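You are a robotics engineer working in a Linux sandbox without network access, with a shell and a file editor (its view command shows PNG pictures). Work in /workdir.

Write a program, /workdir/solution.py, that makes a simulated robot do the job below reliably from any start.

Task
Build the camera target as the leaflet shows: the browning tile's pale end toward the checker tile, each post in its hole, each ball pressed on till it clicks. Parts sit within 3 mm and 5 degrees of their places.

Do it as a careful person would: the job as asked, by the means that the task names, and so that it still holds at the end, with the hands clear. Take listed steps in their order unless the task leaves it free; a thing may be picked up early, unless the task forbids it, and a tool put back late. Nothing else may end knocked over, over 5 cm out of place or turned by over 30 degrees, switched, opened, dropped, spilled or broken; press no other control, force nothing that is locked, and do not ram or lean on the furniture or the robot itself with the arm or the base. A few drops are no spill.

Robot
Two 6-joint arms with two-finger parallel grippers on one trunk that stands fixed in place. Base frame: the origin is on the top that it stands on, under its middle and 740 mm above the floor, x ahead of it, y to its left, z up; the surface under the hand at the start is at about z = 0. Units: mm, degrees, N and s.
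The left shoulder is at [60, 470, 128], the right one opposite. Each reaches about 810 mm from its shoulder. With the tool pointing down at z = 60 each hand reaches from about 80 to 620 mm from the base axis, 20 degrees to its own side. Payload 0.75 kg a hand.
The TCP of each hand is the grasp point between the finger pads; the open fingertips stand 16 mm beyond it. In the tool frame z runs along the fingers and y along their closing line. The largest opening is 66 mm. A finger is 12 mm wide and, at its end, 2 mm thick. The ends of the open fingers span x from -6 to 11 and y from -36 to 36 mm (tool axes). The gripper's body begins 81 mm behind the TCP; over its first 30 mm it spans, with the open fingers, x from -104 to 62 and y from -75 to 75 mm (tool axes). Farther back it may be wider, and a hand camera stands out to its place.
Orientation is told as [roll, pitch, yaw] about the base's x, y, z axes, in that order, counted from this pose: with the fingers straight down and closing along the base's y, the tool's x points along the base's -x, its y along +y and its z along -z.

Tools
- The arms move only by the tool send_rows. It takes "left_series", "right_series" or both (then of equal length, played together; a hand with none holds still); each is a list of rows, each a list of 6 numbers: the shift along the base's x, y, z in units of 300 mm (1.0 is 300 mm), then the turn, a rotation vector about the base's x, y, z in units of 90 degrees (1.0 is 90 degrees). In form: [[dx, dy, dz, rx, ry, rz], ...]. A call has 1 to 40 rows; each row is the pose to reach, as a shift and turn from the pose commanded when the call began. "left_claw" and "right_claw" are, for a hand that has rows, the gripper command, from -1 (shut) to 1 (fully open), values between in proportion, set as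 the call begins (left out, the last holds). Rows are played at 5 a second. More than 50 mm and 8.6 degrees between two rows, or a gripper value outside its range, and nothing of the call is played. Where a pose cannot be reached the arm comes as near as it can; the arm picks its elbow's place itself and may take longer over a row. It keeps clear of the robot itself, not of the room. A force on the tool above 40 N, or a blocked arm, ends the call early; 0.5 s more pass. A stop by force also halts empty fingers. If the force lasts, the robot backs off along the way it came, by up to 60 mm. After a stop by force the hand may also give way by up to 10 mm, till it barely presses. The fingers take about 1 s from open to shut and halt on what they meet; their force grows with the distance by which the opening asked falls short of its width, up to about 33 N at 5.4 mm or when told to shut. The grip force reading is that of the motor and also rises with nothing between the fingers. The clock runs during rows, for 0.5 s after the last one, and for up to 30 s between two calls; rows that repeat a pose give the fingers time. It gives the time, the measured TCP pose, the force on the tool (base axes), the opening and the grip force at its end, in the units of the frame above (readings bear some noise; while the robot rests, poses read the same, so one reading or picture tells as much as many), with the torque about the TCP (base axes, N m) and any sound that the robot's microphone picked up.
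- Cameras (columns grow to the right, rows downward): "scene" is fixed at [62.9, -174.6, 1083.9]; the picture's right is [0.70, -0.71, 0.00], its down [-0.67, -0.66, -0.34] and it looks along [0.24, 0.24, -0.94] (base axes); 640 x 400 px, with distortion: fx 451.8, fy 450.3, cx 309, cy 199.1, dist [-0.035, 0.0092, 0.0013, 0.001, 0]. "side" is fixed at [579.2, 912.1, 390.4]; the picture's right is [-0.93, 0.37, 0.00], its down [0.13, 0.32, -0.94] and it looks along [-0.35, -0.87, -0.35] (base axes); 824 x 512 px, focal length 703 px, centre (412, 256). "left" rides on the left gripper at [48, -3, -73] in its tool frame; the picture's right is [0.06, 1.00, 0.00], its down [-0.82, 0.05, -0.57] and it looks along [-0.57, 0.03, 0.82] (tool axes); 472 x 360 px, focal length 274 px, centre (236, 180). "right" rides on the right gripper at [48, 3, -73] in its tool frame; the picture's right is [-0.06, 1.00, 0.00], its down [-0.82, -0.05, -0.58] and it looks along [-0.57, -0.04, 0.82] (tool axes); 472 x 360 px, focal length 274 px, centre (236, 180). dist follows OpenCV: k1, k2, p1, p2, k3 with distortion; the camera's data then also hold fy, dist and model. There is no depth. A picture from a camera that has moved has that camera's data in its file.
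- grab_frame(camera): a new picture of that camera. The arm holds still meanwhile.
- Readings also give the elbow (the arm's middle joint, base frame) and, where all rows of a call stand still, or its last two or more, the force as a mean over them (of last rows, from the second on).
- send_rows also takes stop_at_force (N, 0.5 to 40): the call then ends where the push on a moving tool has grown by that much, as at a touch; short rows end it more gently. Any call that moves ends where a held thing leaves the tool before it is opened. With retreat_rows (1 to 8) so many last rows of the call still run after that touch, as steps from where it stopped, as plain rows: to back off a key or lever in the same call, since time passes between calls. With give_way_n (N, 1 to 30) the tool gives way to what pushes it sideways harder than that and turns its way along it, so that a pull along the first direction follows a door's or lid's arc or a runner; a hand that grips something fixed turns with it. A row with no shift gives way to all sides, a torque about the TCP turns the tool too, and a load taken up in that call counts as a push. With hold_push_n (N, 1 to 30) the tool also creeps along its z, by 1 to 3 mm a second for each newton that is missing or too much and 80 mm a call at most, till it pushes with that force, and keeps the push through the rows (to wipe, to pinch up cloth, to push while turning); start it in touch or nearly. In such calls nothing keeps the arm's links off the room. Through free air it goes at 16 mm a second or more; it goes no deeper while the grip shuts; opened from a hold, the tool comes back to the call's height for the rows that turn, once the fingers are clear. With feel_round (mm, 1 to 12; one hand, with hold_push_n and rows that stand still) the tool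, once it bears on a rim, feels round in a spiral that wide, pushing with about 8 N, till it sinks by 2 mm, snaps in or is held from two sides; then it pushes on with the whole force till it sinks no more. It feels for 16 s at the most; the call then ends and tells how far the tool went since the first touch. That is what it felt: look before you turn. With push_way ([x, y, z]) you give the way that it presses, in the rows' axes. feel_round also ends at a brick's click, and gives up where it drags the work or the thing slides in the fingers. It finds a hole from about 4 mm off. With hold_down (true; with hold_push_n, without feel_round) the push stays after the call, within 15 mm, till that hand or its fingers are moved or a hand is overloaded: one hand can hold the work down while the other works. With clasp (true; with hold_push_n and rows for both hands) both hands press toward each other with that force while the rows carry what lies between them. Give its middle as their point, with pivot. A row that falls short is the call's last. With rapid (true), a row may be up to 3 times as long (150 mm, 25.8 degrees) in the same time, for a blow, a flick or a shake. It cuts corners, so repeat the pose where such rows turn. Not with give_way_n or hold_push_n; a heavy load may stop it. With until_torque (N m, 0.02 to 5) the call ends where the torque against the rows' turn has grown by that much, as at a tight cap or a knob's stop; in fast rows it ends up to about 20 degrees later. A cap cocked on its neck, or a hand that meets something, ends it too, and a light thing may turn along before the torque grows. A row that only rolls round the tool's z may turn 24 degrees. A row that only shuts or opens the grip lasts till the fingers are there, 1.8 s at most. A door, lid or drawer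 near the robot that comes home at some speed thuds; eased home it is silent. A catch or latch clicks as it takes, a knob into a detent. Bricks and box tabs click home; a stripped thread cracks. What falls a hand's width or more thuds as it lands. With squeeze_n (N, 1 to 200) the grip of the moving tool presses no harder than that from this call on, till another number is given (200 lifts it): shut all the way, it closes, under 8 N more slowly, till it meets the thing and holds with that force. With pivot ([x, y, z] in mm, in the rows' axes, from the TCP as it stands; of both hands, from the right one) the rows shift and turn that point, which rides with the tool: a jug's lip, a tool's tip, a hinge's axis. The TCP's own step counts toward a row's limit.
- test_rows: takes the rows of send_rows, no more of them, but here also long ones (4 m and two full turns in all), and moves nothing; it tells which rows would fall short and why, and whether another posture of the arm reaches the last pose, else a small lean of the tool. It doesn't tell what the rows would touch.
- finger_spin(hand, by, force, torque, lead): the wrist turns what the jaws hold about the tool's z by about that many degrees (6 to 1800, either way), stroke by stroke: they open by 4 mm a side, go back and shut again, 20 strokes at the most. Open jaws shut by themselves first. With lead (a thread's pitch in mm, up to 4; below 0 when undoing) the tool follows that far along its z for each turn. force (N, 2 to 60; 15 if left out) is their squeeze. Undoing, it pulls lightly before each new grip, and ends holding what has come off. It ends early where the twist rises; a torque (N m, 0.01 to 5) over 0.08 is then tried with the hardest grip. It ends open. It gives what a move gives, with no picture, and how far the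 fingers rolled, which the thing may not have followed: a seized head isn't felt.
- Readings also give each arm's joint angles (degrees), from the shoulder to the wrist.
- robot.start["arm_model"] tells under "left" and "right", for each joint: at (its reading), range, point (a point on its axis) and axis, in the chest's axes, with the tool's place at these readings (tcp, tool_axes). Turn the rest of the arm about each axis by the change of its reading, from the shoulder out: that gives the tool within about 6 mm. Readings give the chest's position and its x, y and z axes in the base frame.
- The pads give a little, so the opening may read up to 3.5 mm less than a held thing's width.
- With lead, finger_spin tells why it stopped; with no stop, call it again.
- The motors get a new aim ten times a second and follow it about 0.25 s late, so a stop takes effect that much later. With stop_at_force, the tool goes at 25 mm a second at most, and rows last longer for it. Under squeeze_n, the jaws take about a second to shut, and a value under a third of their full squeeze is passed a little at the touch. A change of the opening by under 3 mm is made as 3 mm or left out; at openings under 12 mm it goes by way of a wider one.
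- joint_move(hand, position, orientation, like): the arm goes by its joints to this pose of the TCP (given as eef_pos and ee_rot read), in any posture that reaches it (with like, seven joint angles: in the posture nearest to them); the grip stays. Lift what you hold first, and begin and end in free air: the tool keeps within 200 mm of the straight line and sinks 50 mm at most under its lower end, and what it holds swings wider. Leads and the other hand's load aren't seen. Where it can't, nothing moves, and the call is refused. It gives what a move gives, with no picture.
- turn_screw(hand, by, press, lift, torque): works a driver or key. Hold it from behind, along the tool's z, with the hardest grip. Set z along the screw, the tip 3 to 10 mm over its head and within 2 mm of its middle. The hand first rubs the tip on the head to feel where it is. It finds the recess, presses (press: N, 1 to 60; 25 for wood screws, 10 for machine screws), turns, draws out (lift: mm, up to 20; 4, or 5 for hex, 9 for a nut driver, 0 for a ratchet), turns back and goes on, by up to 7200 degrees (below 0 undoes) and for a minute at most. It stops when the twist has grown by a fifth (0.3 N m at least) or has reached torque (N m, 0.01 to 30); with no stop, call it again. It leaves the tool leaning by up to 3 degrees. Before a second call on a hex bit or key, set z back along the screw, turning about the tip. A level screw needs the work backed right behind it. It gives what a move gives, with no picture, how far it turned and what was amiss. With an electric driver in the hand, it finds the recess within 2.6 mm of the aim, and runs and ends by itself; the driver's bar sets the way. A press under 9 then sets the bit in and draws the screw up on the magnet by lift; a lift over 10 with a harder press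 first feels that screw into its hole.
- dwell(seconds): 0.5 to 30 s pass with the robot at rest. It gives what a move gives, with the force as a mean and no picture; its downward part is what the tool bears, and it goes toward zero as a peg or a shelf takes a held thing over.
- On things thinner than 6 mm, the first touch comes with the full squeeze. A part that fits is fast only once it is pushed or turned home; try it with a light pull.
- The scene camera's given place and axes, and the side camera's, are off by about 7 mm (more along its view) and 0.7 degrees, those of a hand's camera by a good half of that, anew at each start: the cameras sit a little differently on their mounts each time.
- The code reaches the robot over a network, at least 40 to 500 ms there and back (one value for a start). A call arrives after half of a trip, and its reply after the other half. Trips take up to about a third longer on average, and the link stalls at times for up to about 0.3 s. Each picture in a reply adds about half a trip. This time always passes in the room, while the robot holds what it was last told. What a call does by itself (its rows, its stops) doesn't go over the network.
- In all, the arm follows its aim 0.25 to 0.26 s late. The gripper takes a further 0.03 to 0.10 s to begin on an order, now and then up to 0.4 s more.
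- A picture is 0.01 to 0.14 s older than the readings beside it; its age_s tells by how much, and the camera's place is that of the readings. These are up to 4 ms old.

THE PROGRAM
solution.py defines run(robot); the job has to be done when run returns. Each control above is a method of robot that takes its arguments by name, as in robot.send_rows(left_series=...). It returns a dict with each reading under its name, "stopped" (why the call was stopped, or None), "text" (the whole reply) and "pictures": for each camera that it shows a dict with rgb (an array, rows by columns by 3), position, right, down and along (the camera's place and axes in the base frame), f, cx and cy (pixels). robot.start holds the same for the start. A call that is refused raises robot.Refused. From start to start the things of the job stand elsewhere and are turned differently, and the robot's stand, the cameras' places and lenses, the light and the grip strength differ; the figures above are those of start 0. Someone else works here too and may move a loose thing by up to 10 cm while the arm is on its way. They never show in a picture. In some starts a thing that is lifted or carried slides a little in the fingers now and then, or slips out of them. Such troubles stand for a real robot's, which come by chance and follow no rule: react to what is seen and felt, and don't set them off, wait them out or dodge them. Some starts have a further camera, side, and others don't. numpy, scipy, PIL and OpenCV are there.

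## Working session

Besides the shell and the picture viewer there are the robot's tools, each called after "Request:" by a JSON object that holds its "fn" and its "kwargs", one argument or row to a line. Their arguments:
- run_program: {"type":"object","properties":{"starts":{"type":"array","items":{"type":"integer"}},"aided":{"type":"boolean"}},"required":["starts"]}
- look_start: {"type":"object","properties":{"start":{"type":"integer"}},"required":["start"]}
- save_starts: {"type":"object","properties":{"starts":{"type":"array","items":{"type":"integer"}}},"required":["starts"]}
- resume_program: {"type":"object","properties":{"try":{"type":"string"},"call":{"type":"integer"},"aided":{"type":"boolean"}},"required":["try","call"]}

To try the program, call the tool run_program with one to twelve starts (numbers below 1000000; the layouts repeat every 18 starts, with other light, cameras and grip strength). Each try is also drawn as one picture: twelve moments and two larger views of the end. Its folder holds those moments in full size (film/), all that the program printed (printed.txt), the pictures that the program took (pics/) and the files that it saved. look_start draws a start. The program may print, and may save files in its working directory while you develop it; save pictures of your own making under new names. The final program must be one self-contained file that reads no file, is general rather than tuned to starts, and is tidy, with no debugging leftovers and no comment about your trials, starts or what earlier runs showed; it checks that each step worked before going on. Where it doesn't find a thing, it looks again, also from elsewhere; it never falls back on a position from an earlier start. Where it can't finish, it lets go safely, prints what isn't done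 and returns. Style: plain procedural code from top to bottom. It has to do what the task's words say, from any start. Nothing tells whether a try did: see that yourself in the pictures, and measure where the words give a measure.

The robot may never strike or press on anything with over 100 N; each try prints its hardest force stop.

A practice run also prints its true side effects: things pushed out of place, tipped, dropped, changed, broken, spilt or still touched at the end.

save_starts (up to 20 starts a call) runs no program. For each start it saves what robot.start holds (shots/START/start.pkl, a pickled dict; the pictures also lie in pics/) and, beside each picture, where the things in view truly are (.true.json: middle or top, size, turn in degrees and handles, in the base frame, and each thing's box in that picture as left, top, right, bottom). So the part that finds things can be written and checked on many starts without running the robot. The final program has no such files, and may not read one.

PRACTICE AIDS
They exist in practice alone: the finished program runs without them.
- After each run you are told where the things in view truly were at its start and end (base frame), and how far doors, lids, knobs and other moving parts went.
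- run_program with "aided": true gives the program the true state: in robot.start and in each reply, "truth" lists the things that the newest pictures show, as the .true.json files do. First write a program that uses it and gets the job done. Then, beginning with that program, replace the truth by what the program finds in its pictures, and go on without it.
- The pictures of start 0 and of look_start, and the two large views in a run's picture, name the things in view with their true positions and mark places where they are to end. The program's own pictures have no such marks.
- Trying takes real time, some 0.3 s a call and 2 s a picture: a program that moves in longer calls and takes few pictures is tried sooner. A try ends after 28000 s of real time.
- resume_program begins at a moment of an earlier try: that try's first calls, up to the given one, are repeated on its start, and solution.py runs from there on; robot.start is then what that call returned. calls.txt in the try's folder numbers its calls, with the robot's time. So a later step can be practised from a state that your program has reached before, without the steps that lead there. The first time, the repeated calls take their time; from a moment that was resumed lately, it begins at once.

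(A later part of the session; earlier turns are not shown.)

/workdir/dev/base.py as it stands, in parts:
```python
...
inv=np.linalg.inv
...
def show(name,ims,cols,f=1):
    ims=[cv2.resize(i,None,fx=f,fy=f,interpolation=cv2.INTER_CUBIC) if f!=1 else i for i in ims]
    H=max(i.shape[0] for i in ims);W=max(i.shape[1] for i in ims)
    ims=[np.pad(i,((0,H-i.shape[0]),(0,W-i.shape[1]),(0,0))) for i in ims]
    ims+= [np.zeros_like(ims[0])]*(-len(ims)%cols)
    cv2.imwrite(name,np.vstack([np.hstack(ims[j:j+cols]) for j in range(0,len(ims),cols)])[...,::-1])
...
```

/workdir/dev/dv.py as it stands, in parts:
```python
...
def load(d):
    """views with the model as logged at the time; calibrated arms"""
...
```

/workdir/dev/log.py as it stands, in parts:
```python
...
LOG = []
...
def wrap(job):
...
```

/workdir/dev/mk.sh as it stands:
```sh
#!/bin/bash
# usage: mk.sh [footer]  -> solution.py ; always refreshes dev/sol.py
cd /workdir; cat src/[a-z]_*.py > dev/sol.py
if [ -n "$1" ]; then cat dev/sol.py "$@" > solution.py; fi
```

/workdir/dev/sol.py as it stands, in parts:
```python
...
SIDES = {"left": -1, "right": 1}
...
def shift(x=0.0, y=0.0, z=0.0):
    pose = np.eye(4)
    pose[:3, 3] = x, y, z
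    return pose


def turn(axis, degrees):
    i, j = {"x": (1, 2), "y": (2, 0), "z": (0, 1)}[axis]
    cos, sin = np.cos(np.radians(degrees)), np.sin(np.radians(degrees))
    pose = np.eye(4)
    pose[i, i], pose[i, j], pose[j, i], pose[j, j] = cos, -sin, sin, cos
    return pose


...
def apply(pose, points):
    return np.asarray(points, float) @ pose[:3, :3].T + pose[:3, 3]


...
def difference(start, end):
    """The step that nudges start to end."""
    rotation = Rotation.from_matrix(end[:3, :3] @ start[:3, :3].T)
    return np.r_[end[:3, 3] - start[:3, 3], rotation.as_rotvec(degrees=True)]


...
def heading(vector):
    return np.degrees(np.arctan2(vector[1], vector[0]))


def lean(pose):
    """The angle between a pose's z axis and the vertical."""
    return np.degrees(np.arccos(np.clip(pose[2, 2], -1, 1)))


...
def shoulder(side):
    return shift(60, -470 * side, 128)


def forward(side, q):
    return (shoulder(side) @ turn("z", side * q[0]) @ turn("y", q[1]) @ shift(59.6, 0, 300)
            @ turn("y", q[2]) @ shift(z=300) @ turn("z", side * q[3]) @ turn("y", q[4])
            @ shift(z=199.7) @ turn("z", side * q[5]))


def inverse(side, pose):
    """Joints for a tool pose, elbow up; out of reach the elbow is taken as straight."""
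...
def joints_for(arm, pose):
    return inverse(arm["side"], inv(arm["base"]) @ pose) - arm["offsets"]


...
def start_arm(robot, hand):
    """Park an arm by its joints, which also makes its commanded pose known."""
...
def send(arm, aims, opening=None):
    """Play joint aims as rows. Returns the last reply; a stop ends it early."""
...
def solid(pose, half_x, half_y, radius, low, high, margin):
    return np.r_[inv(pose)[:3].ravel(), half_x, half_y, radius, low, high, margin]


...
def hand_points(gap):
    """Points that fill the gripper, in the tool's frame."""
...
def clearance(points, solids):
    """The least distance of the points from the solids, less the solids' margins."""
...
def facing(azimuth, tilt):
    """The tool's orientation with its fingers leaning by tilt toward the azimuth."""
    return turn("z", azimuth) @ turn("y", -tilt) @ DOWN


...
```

```bash
cd /workdir; cat > tmp/c2.py <<'E'
import sys;sys.path.insert(0,'dev')
from dv import *
K=set()
for d in sorted(glob.glob('runs/010_start*')):
    L=pickle.load(open(d+'/log.pkl','rb'));c=0;t0=0
    for i,e in enumerate(L):
        if e['k']=='send_rows':
            r=e['r'];ex=[l for l in r['text'].split('\n') if not l.startswith(('clock','left_','right_','chest','left joints allow','right joints allow'))]
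            f=next(x for x in L[i:] if x['k']=='follow')
            if (ex or (abs(f['q']-f['path'][-1]).max()>3)) and c<3:
                c+=1;h=f['hand']
                print(d[-2:],e['n'],ex,f['q0'].round(0),f['path'][-1].round(0),r[h+'_joint angles'],len(e['kw'][h+'_series']),round(r['clock']-t0,1))
            t0=r['clock']
E
python tmp/c2.py | cut -c1-700 | head -30
```

```text
41 113 ["right hand out of reach, approached as far as the arm can: row 8 (row 8: the arm would meet the robot's body; short by 2.0 mm and 7.0 degrees)"] [  47.  -37.  148.   -1.   65. -153.] [ 44. -31. 152.  -1.  56. -16.] [46.4, -34.5, 0.0, 149.8, -0.8, 62.2, -110.3] 21 2.6
41 115 ['right hand out of reach, approached as far as the arm can: row 9 (row 9: joint 6 at its end (1 is at the shoulder); short by 2.0 mm and 4.0 degrees)'] [  46.  -35.  150.   -1.   62. -110.] [ 81. -31. 149. -18.  70. 128.] [49.2, -35.7, 0.0, 147.2, -0.9, 67.4, -174.9] 38 2.8
41 117 ['right hand out of reach, approached as far as the arm can: row 1 (row 1: joint 6 at its end (1 is at the shoulder); short by 2.0 mm and 7.0 degrees)'] [  49.  -36.  147.   -1.   68. -175.] [  50.   54.   35.   -1.   88. -151.] [49.9, -35.7, 0.0, 146.9, -1.1, 67.7, -175.0] 40 1.3
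42 66 ["left hand out of reach, approached as far as the arm can: row 9 (row 9: the arm would meet the robot's body; short by 32.0 mm and 3.0 degrees)"] [  0. -20.  92.  -0. 110.   1.] [ 86. -51. 159. -13.  67.  74.] [77.4, -48.9, 0.0, 153.0, -11.8, 70.9, 66.1] 10 2.8
42 68 [] [ 77. -49. 153. -12.  71.  66.] [ 89. -33. 151. -13.  72. 118.] [81.7, -32.4, 0.0, 144.8, -12.5, 77.4, 111.3] 8 2.5
42 70 [] [ 82. -33. 145. -13.  78. 111.] [ 55. -35. 149.   7.  68. 135.] [49.1, -34.0, 0.0, 143.0, 8.7, 74.6, 131.0] 11 3.1
49 95 ["left hand out of reach, approached as far as the arm can: row 4 (row 4: the arm would meet the robot's body; short by 8.0 mm and 9.0 degrees)"] [ 57. -55. 159. -21.  66.  60.] [ 79.  -9. 143. -28.  79. 150.] [61.4, -40.3, 0.0, 153.9, -24.9, 70.1, 83.4] 10 1.8
49 97 ['left hand out of reach, approached as far as the arm can: row 13 (row 13: joint 5 at its end (1 is at the shoulder); short by 35.0 mm and 5.0 degrees)'] [ 62. -40. 154. -25.  70.  84.] [  0. -20.  92.   0. 110.   0.] [-8.7, -8.4, 0.0, 86.4, 4.3, 125.4, -42.7] 14 3.6
50 120 ["right hand out of reach, approached as far as the arm can: row 9 (row 9: the arm would meet the robot's body; short by 1.0 mm and 4.0 degrees)"] [  -5.    5.  129.    7.   87. -166.] [ -18.  -30.  153.   20.   63. -107.] [-13.8, -19.4, 0.0, 146.0, 16.3, 70.4, -125.3] 13 2.9
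50 122 [] [ -14.  -19.  146.   16.   70. -125.] [ 12. -28. 150.  -2.  61. -45.] [4.7, -18.5, 0.0, 143.5, 3.6, 68.3, -77.1] 14 3.9
50 124 [] [  5. -19. 144.   4.  68. -77.] [  0. -20.  92.   0. 110.   0.] [-9.9, -17.7, 0.0, 90.0, 12.1, 113.0, -27.8] 15 4.0
```

```bash
cd /workdir; cat > dev/x2.py <<'E'
def job(robot):
    arms = {h: start_arm(robot, h) for h in SIDES}; arm = arms['left']; side = -1; out = []
    rng = np.random.default_rng(1)
    for c, rr, bs in (((60, 470), (115, 135, 155, 175), (-10, -50, -90)), ((0, 0), (75, 100, 125), (30, 80))):
        for b in bs:
            for az in range(0, 360, 45):
                top = shift(*c) @ turn('z', b) @ shift(rr[-1], 0, 200) @ facing(az, 0)
                q = joints_for(arm, top)
                if abs(q[5]) > 172: continue
                if c[1] == 0: q = joints_for(arm, shift(*c) @ turn('z', b) @ shift(170, 0, 200) @ facing(az, 0))
                r = send(arm, [q]); o = forward(side, arm['aim'])
                if 'out of reach' in r['text']: print('bad', c, b, az); arm['aim'] = arm['q']; continue
                for rad in rr:
                    for tilt in ((0, 35) if b == bs[1] else (0,)):
                        P = [shift(*c) @ turn('z', b) @ shift(rad, 0, z) @ facing(az, tilt) for z in (200, 15)]
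                        t = robot.test_rows(left_series=[(difference(o, p) / np.repeat([300, 90], 3)).tolist() for p in P])['text']
                        out.append((c, b, az, rad, tilt, P[1], t))
    print(out[0][-1]); print(out[-1][-1])
    LOG.append(dict(k='probe', out=out))
run = wrap(job)
E
dev/mk.sh dev/log.py dev/x2.py
```

```text
(no output)
```

Request:
{"fn": "run_program", "kwargs": {
  "starts": [9],
  "aided": true
}}

```text
start 9: the program ran to its end; ended at 119 s after 216 calls; force stops 0; side effects: none; picture: runs/011_start9/film.png
truly, at the start (base frame, mm): target plate middle [353.0, 167.0, 13.0], turned -90.0 degrees; checker tile middle [212.0, -79.0, 8.0], turned -72.0 degrees; browning tile middle [194.0, -304.0, 8.0], turned 24.0 degrees; red post middle [269.0, 448.0, 13.0], turned -3.0 degrees; blue post middle [502.0, 459.0, 51.0], turned -81.0 degrees; green post middle [299.0, 617.0, 44.0], turned -57.0 degrees; yellow post middle [454.0, 369.0, 36.0], turned -16.0 degrees; purple post middle [454.0, 527.0, 29.0], turned 122.0 degrees; marker ball middle [176.0, -202.0, 14.0], turned 117.0 degrees; marker ball middle [163.0, 151.0, 14.0], turned 131.0 degrees; marker ball middle [389.0, 14.0, 14.0], turned -113.0 degrees; marker ball middle [434.0, -48.0, 14.0], turned 112.0 degrees; marker ball middle [415.0, -198.0, 14.0], turned 97.0 degrees; post block middle [350.0, 430.0, 10.0], turned -90.0 degrees; peg strip middle [300.0, -150.0, 7.0], turned -90.0 degrees; leaflet middle [608.0, -128.0, 133.0], turned -89.0 degrees
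truly, at the end (base frame, mm): target plate middle [353.0, 167.0, 13.0], turned -90.0 degrees; checker tile middle [212.0, -79.0, 8.0], turned -72.0 degrees; browning tile middle [194.0, -304.0, 8.0], turned 24.0 degrees; red post middle [269.0, 448.0, 13.0], turned -3.0 degrees; blue post middle [502.0, 459.0, 51.0], turned -81.0 degrees; green post middle [299.0, 617.0, 44.0], turned -57.0 degrees; yellow post middle [454.0, 369.0, 36.0], turned -16.0 degrees; purple post middle [454.0, 527.0, 29.0], turned 122.0 degrees; marker ball middle [176.0, -202.0, 14.0], turned 117.0 degrees; marker ball middle [163.0, 151.0, 14.0], turned 131.0 degrees; marker ball middle [389.0, 14.0, 14.0], turned -113.0 degrees; marker ball middle [434.0, -48.0, 14.0], turned 112.0 degrees; marker ball middle [415.0, -198.0, 14.0], turned 97.0 degrees; post block middle [350.0, 430.0, 10.0], turned -90.0 degrees
left hand would fall short: row 2 (row 2: the arm would meet the robot's body; short by 89.0 mm and 0.0 degrees; no clear posture reaches the last pose from here)
left hand would fall short: row 2 (row 2: the arm would meet the robot's body; short by 22.0 mm and 0.0 degrees; no clear posture reaches the last pose from here; it does with the tool turned by [-10.0, -7.0, -9.0] degrees about the base axes)
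cpu 1
```

```bash
cd /workdir; cat > tmp/c3.py <<'E'
import sys,re;sys.path.insert(0,'dev')
from dv import *
L=pickle.load(open('runs/011_start9/log.pkl','rb'));out=L[-1]['out']
import collections
D=collections.defaultdict(list);data=[]
for c,b,az,rad,tilt,P,t in out:
    m=re.search(r"row (\d): ([^;]*); short by ([\d.]+)",t)
    s='ok' if not m else ('%s%s:%d'%(m[1],'' if 'body' in m[2] else '?',15+float(m[3])))
    D[(c,b,tilt,(az-b)%360)].append(s)
    if not m or (m[1]=='2' and 'body' in m[2]): data.append((c,P,None if not m else 15+float(m[3])))
for k,v in D.items():
    if k[1] in(-50,80): print(k,v)
pickle.dump(data,open('tmp/selfc.pkl','wb'))
E
python tmp/c3.py
```

```text
((60, 470), -50, 0, 50) ['2:104', '2:43', 'ok', 'ok']
((60, 470), -50, 35, 50) ['2:118', '2:93', '2:81', '2:59']
((60, 470), -50, 0, 95) ['2:104', '2:102', '2:79', '2:42']
((60, 470), -50, 35, 95) ['2:154', '2:122', '2:88', '2:71']
((60, 470), -50, 0, 140) ['2:109', '2:102', '2:89', '2:42']
((60, 470), -50, 35, 140) ['2:106', '2:104', '2:88', 'ok']
((60, 470), -50, 0, 185) ['2:107', '2:94', '2:59', 'ok']
((60, 470), -50, 35, 185) ['2:109', '2:101', 'ok', 'ok']
((60, 470), -50, 0, 275) ['2:103', '2:102', '2:74', '2:39']
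((60, 470), -50, 35, 275) ['2:104', '2:104', 'ok', 'ok']
((60, 470), -50, 0, 320) ['2:107', '2:102', '2:90', '2:43']
((60, 470), -50, 35, 320) ['2:109', '2:104', '2:94', '2:31']
((60, 470), -50, 0, 5) ['2:109', '2:102', '2:58', 'ok']
((60, 470), -50, 35, 5) ['2:157', '2:118', '2:83', '2:67']
((0, 0), 80, 0, 325) ['2:154', 'ok', 'ok']
((0, 0), 80, 35, 325) ['2:186', '2:139', '2:37']
((0, 0), 80, 0, 10) ['2:131', '2:40', 'ok']
((0, 0), 80, 35, 10) ['2:94', '2:37', 'ok']
((0, 0), 80, 0, 55) ['1:41', '2:192', 'ok']
((0, 0), 80, 35, 55) ['2:67', 'ok', 'ok']
((0, 0), 80, 0, 100) ['2:125', '2:123', '2:66']
((0, 0), 80, 35, 100) ['ok', '2?:21', '2?:22']
((0, 0), 80, 0, 145) ['2:166', 'ok', 'ok']
((0, 0), 80, 35, 145) ['2:67', 'ok', 'ok']
((0, 0), 80, 0, 190) ['2:129', '2:41', 'ok']
((0, 0), 80, 35, 190) ['1:26', '2:40', 'ok']
((0, 0), 80, 0, 235) ['2:69', '2:21', 'ok']
((0, 0), 80, 35, 235) ['1:33', '2:200', '2:37']
```

```bash
cd /workdir; cat > tmp/c4.py <<'E'
import sys,re;sys.path.insert(0,'dev')
from dv import *
data=pickle.load(open('tmp/selfc.pkl','rb'));H=hand_points(66)
def cl(P,x,c):
    pts=apply(P,H)
    if c[1]==0: return clearance(pts,np.array([solid(np.eye(4),0,0,x[0],0,x[1],x[2]),solid(turn('y',-x[4]),0,0,x[3],0,700,0)]))
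    q=inverse(-1,P);U=shoulder(-1)@turn('z',-q[0])@turn('y',q[1])
    return min(clearance(pts,np.array([solid(shift(60,470),0,0,x[0],0,x[1],x[2])])),clearance(pts,np.array([solid(U@shift(x[5]),0,0,0,x[4],300,x[3])])))
for own,x0 in((1,[30,110,70,70,0,0]),(0,[30,90,30,40,10])):
    D=[d for d in data if (d[0][1]!=0)==own]
    def f(x): return np.array([min(0,cl(P,x,c)) if z is None else cl(shift(z=z-15)@P,x,c) for c,P,z in D])
    r=least_squares(f,x0,diff_step=.03,loss='soft_l1',f_scale=3);print(r.x,np.percentile(r.fun,[0,5,25,50,75,95,100]))
    if own:
        for (c,P,z),e in zip(D,r.fun):
            if abs(e)>12: print(inverse(-1,P).round(0),norm(P[:2,3]-c).round(0),round(lean(P)),z,round(e))
E
python tmp/c4.py
```

```text
[ 101.58   77.89   11.94   43.54   76.58 -120.8 ] [-12.26  -7.18  -2.11   0.     2.1    8.99  48.9 ]
[ 50. -89. 182.   0.  53.  -0.] 115.0 145 118.0 18
[117. -28. 172. -39.  58. 140.] 115.0 145 154.0 46
[106. -25. 170. -45.  53. 135.] 135.0 145 122.0 17
[ -17.  -28.  172.   39.   58. -140.] 115.0 145 157.0 49
[  -6.  -25.  170.   45.   53. -135.] 135.0 145 118.0 13
[ 90. -22. 157.  -0.  44.  45.] 155.0 180 49.0 -12
[15.72 60.62 29.15 25.4  12.79] [-17.82  -3.62  -0.94   0.     0.85   7.91  17.19]
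```

```bash
cd /workdir; cat > tmp/c4.py <<'E'
import sys,re;sys.path.insert(0,'dev')
from dv import *
data=pickle.load(open('tmp/selfc.pkl','rb'));H=hand_points(66)
def cl(P,x,c):
    pts=apply(P,H)
    return clearance(pts,np.array([solid(shift(60,470),x[0],x[1],x[2],0,x[3],x[4])]))
D=[d for d in data if d[0][1]!=0 and inverse(-1,d[1])[2]<166]
for x0 in([5,5,95,78,12],[50,50,40,78,12],[90,90,2,78,12]):
    def f(x): return np.array([min(0,cl(P,x,c)) if z is None else cl(shift(z=z-15)@P,x,c) for c,P,z in D])
    r=least_squares(f,x0,diff_step=.03,loss='soft_l1',f_scale=3,bounds=(0,200));print(r.cost,r.x,np.percentile(r.fun,[0,5,25,50,75,95,100]))
for b in(-10,-50,-90):
    print(b,[(int(norm(P[:2,3]-c).round()),int((heading(-P[:2,0])-b).round()%360),z) for c,P,z in D if abs(heading(P[:2,3]-c)-b)<1 and lean(P)>179 and norm(P[:2,3]-c)>150])
E
python tmp/c4.py
```

```text
353.66336832715257 [ 4.85  3.87 94.36 75.24 14.29] [-12.14  -6.93  -1.97   0.     1.85   3.6    6.91]
356.38587168458247 [11.22  9.6  95.3  85.34  3.55] [-8.94 -5.89 -2.46  0.    1.85  4.4   6.55]
3.847032692405605e-09 [109.88 116.82   0.    93.86   0.  ] [-0. -0. -0. -0. -0. -0.  0.]
-10 [(155, 0, None), (175, 0, None), (155, 45, 64.0), (175, 45, None), (155, 90, 81.0), (175, 90, 28.0), (155, 135, 71.0), (175, 135, 34.0), (155, 225, 64.0), (175, 225, None), (155, 270, 81.0), (175, 270, 30.0), (155, 315, 74.0), (175, 315, 40.0)]
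-50 [(155, 0, None), (175, 0, None), (155, 45, 79.0), (175, 45, 42.0), (155, 90, 89.0), (175, 90, 42.0), (155, 135, 59.0), (175, 135, None), (155, 225, 74.0), (175, 225, 39.0), (155, 270, 90.0), (175, 270, 43.0), (155, 315, 58.0), (175, 315, None)]
-90 [(155, 0, 21.0), (175, 0, None), (155, 45, 49.0), (175, 45, None), (155, 90, 83.0), (175, 90, 19.0), (155, 135, 73.0), (175, 135, None), (155, 225, 48.0), (175, 225, None), (155, 270, 81.0), (175, 270, 19.0), (155, 315, 76.0), (175, 315, None)]
```

```bash
cd /workdir; cat >> dev/dv.py <<'E'
def truths(L):
    T={}
    for e in L:
        for t in (e.get('r') or {}).get('truth') or []: T.setdefault((t['name'],tuple(t['centre'])),t)
    return list(T.values())
def align(L,arms):
    """move both arms' frames so that the plate is where it truly is"""
    t=next(t for t in truths(L) if t['name']=='target plate');P=shift(*t['centre'][:2],26)@turn('z',t['yaw'])
    for a in arms.values():
        a['base']=P@inv(a['plate'])@a['base'];a['plate']=P
    return P
E
cat > tmp/v5.py <<'E'
import sys;sys.path.insert(0,'dev')
from dv import *
ims=[]
for d,sel in(('49',None),):
    L,arms,V=load('runs/010_start'+d);of={e['n']:e['of'] for e in L if 'of' in e}
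    W=[v for v in V if v['n'] in of]
    print([of[v['n']]['name'][:3] for v in W])
    ims+=[np.uint8(v['rgb'][:220,96:376]) for v in W]
show('tmp/a.png',ims[:25],5)
E
python tmp/v5.py
```

```text
['red', 'red', 'red', 'blu', 'blu', 'blu', 'gre', 'gre', 'gre', 'yel', 'yel', 'yel', 'pur', 'pur', 'pur', 'che', 'che', 'che', 'bro', 'bro', 'bro', 'mar', 'mar', 'mar', 'mar', 'mar', 'mar']
```

View /workdir/tmp/a.png

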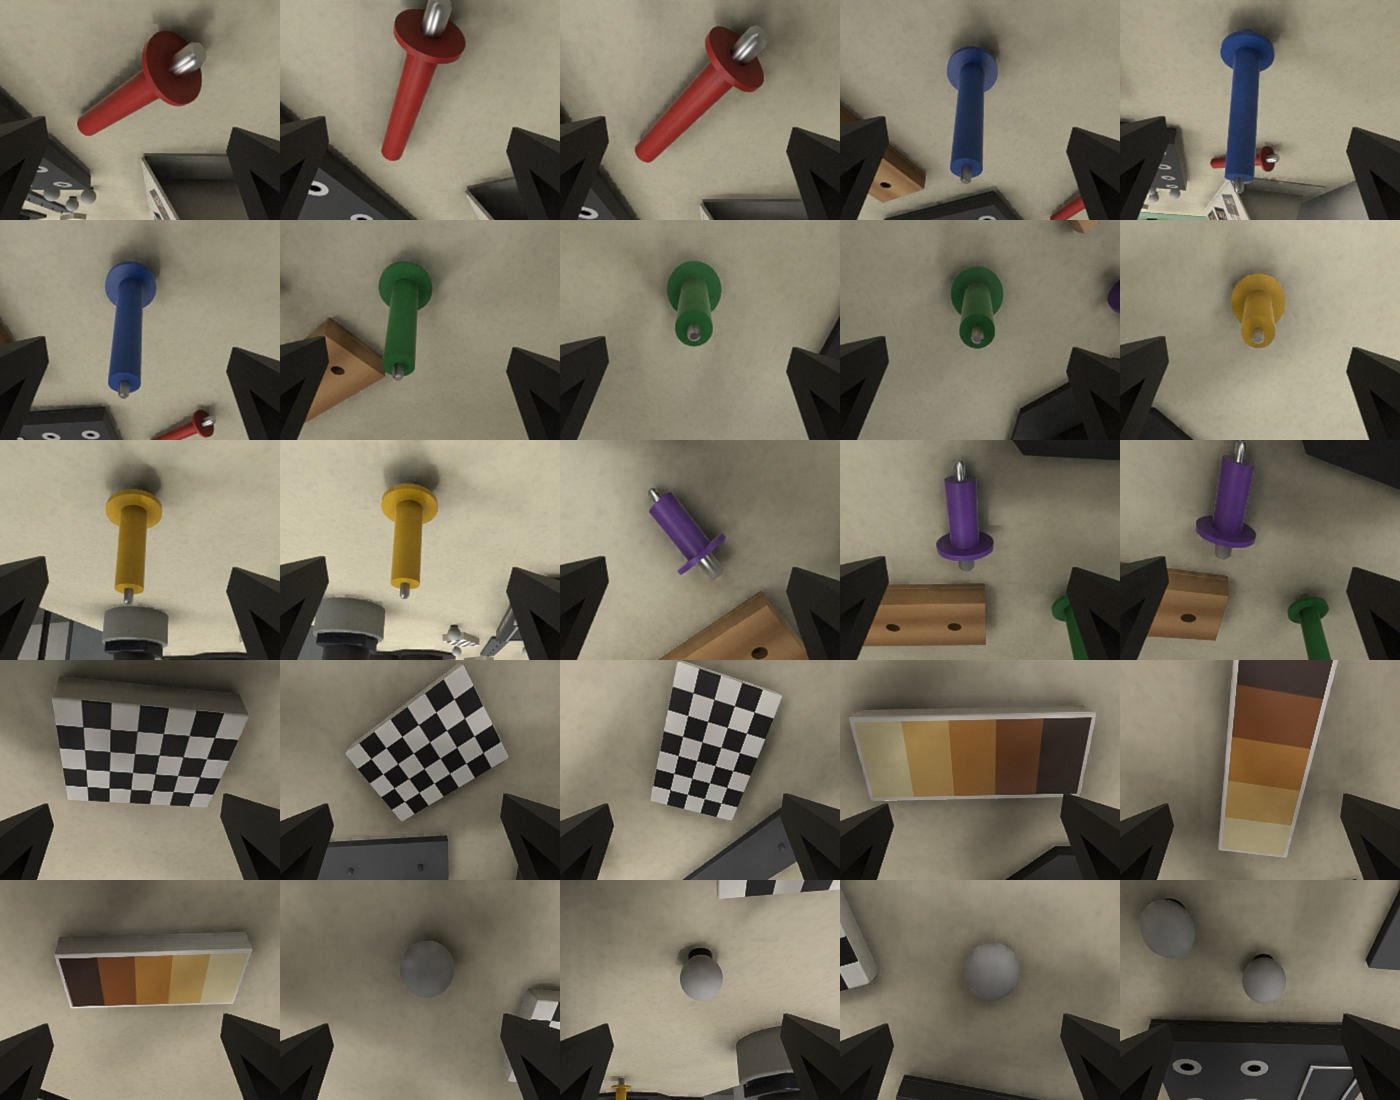

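```bash
cd /workdir && ls && ls src dev runs && wc -l src/* dev/* && cat src/a_head.py src/b_math.py src/c_motion.py
```

```text
dev
pics
runs
shots
solution.py
src
start0
tmp
dev:
base.py
dv.py
ef.py
exphead.py
log.py
mk.sh
platefit.py
sol.py
x1.py
x2.py

runs:
002_start1
003_start9
004_start9
005_start20
005_start9
006_start18
006_start19
006_start20
006_start23
006_start26
006_start30
006_start32
006_start34
007_start9
008_start0
009_start0
009_start12
010_start37
010_start38
010_start39
010_start40
010_start41
010_start42
010_start43
010_start44
010_start46
010_start49
010_start50
010_start52
011_start9

src:
a_head.py
b_math.py
c_motion.py
d_fit.py
e_room.py
f_calib.py
   43 src/a_head.py
   94 src/b_math.py
   85 src/c_motion.py
  213 src/d_fit.py
  104 src/e_room.py
  103 src/f_calib.py
   51 dev/base.py
   42 dev/dv.py
   16 dev/ef.py
   61 dev/exphead.py
   33 dev/log.py
    4 dev/mk.sh
  109 dev/platefit.py
  642 dev/sol.py
   31 dev/x1.py
   20 dev/x2.py
 1651 total
"""Build the camera target: two tiles, five posts and five balls go onto the plate.

Each arm is calibrated on the plate with its own hand camera. Every part is then
found by fitting its outline to pictures, grasped, measured in the fingers, set in
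its place and looked at again. Lengths are in mm, angles in degrees, and poses are
4 x 4 matrices in the base frame.
"""
import cv2
import numpy as np
from numpy.linalg import inv, norm
from scipy import ndimage
from scipy.optimize import least_squares
from scipy.spatial.transform import Rotation

# The target as the leaflet shows it, in the frame of the plate's top face.
PLATE_HALF = (120, 85)
PLATE_HEIGHT = 26
RINGS = [(x, y) for y in (62, 12) for x in (-90, -30, 30, 90)]
POCKETS = {"checker tile": (-58, -50), "browning tile": (48, -50)}
HOLES = {"red post": (-90, 62), "blue post": (30, 62), "green post": (90, 62),
         "yellow post": (-30, 12), "purple post": (90, 12)}

# A tile's origin is the middle of its top face; the pale end lies toward -x.
TILE_HALF = {"checker tile": (35, 25), "browning tile": (48, 18)}
TILE_HEIGHT = 16

# A post's origin is under the middle of its flange; z runs toward the ball's end.
SHAFT_TOP = {"red post": 95, "blue post": 80, "green post": 65,
             "yellow post": 50, "purple post": 36}
FLANGE_RADIUS, FLANGE_HEIGHT, SHAFT_RADIUS = 16.5, 3, 8
PIN_RADIUS, PIN_LENGTH, STUD_RADIUS, STUD_LENGTH = 4, 14, 2.5, 8

# A ball's origin is its centre; its neck points along -z.
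BALL_RADIUS, NECK_RADIUS, NECK_END = 12, 6, 15

# The arms. Joints: waist, shoulder, elbow, forearm roll, wrist, tool roll.
SIDES = {"left": -1, "right": 1}
LOWEST = np.array([-150, -70, 30, -125, 22, -168])
HIGHEST = np.array([150, 66, 165, 125, 123, 168])
PARKED = np.array([0, -20, 92, 0, 110, 0.0])
FRICTION = np.array([0.25, 0.55, 0.55, 0.2, 0.2, 0.3])  # a joint's lag, degrees
STIFFNESS = np.array([2.8, 4.5, 4.0, 1.0, 1.8, 1.0])  # N m per degree
FULL_OPENING = 66


# ---------------------------------------------------------------- poses

def shift(x=0.0, y=0.0, z=0.0):
    pose = np.eye(4)
    pose[:3, 3] = x, y, z
    return pose


def turn(axis, degrees):
    i, j = {"x": (1, 2), "y": (2, 0), "z": (0, 1)}[axis]
    cos, sin = np.cos(np.radians(degrees)), np.sin(np.radians(degrees))
    pose = np.eye(4)
    pose[i, i], pose[i, j], pose[j, i], pose[j, j] = cos, -sin, sin, cos
    return pose


DOWN = turn("y", 180)  # the tool with its fingers straight down


def apply(pose, points):
    return np.asarray(points, float) @ pose[:3, :3].T + pose[:3, 3]


def nudge(pose, step):
    """The pose shifted by step[:3] and turned about its own origin by step[3:]."""
    moved = shift(*(pose[:3, 3] + step[:3]))
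    moved[:3, :3] = Rotation.from_rotvec(step[3:], degrees=True).as_matrix() @ pose[:3, :3]
    return moved


def difference(start, end):
    """The step that nudges start to end."""
    rotation = Rotation.from_matrix(end[:3, :3] @ start[:3, :3].T)
    return np.r_[end[:3, 3] - start[:3, 3], rotation.as_rotvec(degrees=True)]


def unit(vectors):
    return vectors / (norm(vectors, axis=-1, keepdims=True) + 1e-12)


def heading(vector):
    return np.degrees(np.arctan2(vector[1], vector[0]))


def lean(pose):
    """The angle between a pose's z axis and the vertical."""
    return np.degrees(np.arccos(np.clip(pose[2, 2], -1, 1)))


# ---------------------------------------------------------------- kinematics

def shoulder(side):
    return shift(60, -470 * side, 128)


def forward(side, q):
    return (shoulder(side) @ turn("z", side * q[0]) @ turn("y", q[1]) @ shift(59.6, 0, 300)
            @ turn("y", q[2]) @ shift(z=300) @ turn("z", side * q[3]) @ turn("y", q[4])
            @ shift(z=199.7) @ turn("z", side * q[5]))


def inverse(side, pose):
    """Joints for a tool pose, elbow up; out of reach the elbow is taken as straight."""
    wrist = pose[:3, 3] - 199.7 * pose[:3, 2] - shoulder(side)[:3, 3]
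    upper, kink = np.hypot(59.6, 300), heading((300, 59.6))
    bend = np.arccos(np.clip((wrist @ wrist - upper ** 2 - 300 ** 2) / (600 * upper), -1, 1))
    waist, elbow = heading(wrist), np.degrees(bend) + kink
    lift = (heading((wrist[2], norm(wrist[:2]))) - kink
            - heading((upper + 300 * np.cos(bend), 300 * np.sin(bend))))
    rest = (turn("z", waist) @ turn("y", lift + elbow)).T @ pose
    return np.array([side * waist, lift, elbow, side * heading(rest[:2, 2]), lean(rest),
                     side * heading((-rest[2, 0], rest[2, 1]))])


def hand_pose(arm, q=None):
    """Where the tool truly is at these joint readings (by default the present ones)."""
    q = arm["q"] if q is None else q
    return arm["base"] @ forward(arm["side"], q + arm["offsets"])


def joints_for(arm, pose):
    return inverse(arm["side"], inv(arm["base"]) @ pose) - arm["offsets"]


def joint_room(q):
    """Degrees left to the nearest joint limit; below zero the pose is out of reach."""
    return min((q - LOWEST).min(), (HIGHEST - q).min())


def sag(q):
    upper, fore = np.sin(np.radians([q[1] + 11, q[1] + q[2]]))
    return np.array([0, 0.95 * upper + 0.57 * fore, 0.63 * fore, 0, 0, 0])


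# ---------------------------------------------------------------- moving

def read_tool(reply, hand):
    pose = shift(*reply[hand + "_eef_pos"])
    pose[:3, :3] = Rotation.from_euler("xyz", reply[hand + "_ee_rot"], degrees=True).as_matrix()
    return pose @ DOWN


def read_camera(picture):
    pose = shift(*picture["position"])
    axes = np.array([picture["right"], picture["down"], picture["along"]]).T
    pose[:3, :3] = Rotation.from_matrix(axes).as_matrix()
    return pose


def take_readings(arm, reply):
    arm["q"] = inverse(arm["side"], read_tool(reply, arm["hand"]))
    arm["gap"] = reply[arm["hand"] + "_grip_width"]


def start_arm(robot, hand):
    """Park an arm by its joints, which also makes its commanded pose known."""
    side = SIDES[hand]
    mount = inv(read_tool(robot.start, hand)) @ read_camera(robot.start["pictures"][hand])
    arm = {"robot": robot, "hand": hand, "side": side, "base": np.eye(4), "offsets": np.zeros(6),
           "mount": mount, "camera": mount, "aim": PARKED, "trim": np.zeros((3, 6)),
           "table": None, "held": None}
    pose = forward(side, PARKED)
    angles = Rotation.from_matrix((pose @ DOWN)[:3, :3]).as_euler("xyz", degrees=True)
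    take_readings(arm, robot.joint_move(hand=hand, position=pose[:3, 3].tolist(),
                                        orientation=angles.tolist(),
                                        like=np.insert(PARKED, 2, 0).tolist()))
    return arm


def between(side, start, end, mm, degrees):
    """Even steps in the joints from start to end, none longer than mm or degrees."""
    count = 1
    while True:
        path = np.linspace(start, end, count + 1)
        poses = [forward(side, q) for q in path]
        steps = np.array([difference(a, b) for a, b in zip(poses, poses[1:])])
        excess = max(norm(steps[:, :3], axis=1).max() / mm, norm(steps[:, 3:], axis=1).max() / degrees)
        if excess <= 1:
            return list(path[1:])
        count = int(count * excess) + 1


def send(arm, aims, opening=None):
    """Play joint aims as rows. Returns the last reply; a stop ends it early."""
    hand, side = arm["hand"], arm["side"]
    rows = []
    for start, end in zip([arm["aim"]] + aims, aims):
        rows += between(side, start, end, 49, 8.4)
    claw = {} if opening is None else {hand + "_claw": float(2 * opening / FULL_OPENING - 1)}
    for first in range(0, len(rows), 40):
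        origin, part = forward(side, arm["aim"]), rows[first:first + 40]
        series = [(difference(origin, forward(side, q)) / np.repeat([300, 90], 3)).tolist() for q in part]
        reply = arm["robot"].send_rows(**{hand + "_series": series}, **claw)
        take_readings(arm, reply)
        arm["aim"] = arm["q"] if reply["stopped"] else part[-1]
        if reply["stopped"]:
            break
    return reply


def follow(arm, path, opening=None, rest=1):
    """Take the joints along a path, leading them by their friction and sag."""
    aims, stuck, way = [], arm["q"], np.zeros(6, int)
    for q in path:
        moves = abs(q - stuck) > 0.02
        way = np.where(moves, np.sign(q - stuck), way).astype(int)
        stuck = np.where(moves, q, stuck)
        aims.append(q + FRICTION * way - sag(q) + arm["trim"][way, range(6)])
    arm["way"] = way
    return send(arm, aims + aims[-1:] * rest, opening)


def straight(arm, start, end, mm):
    """Joints along a straight line of the tool, in steps of about mm."""
    step = difference(start, end)
    count = int(max(norm(step[:3]) / mm, norm(step[3:]) / 7)) + 1
    return [joints_for(arm, nudge(start, step * k / count)) for k in range(1, count + 1)]
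```

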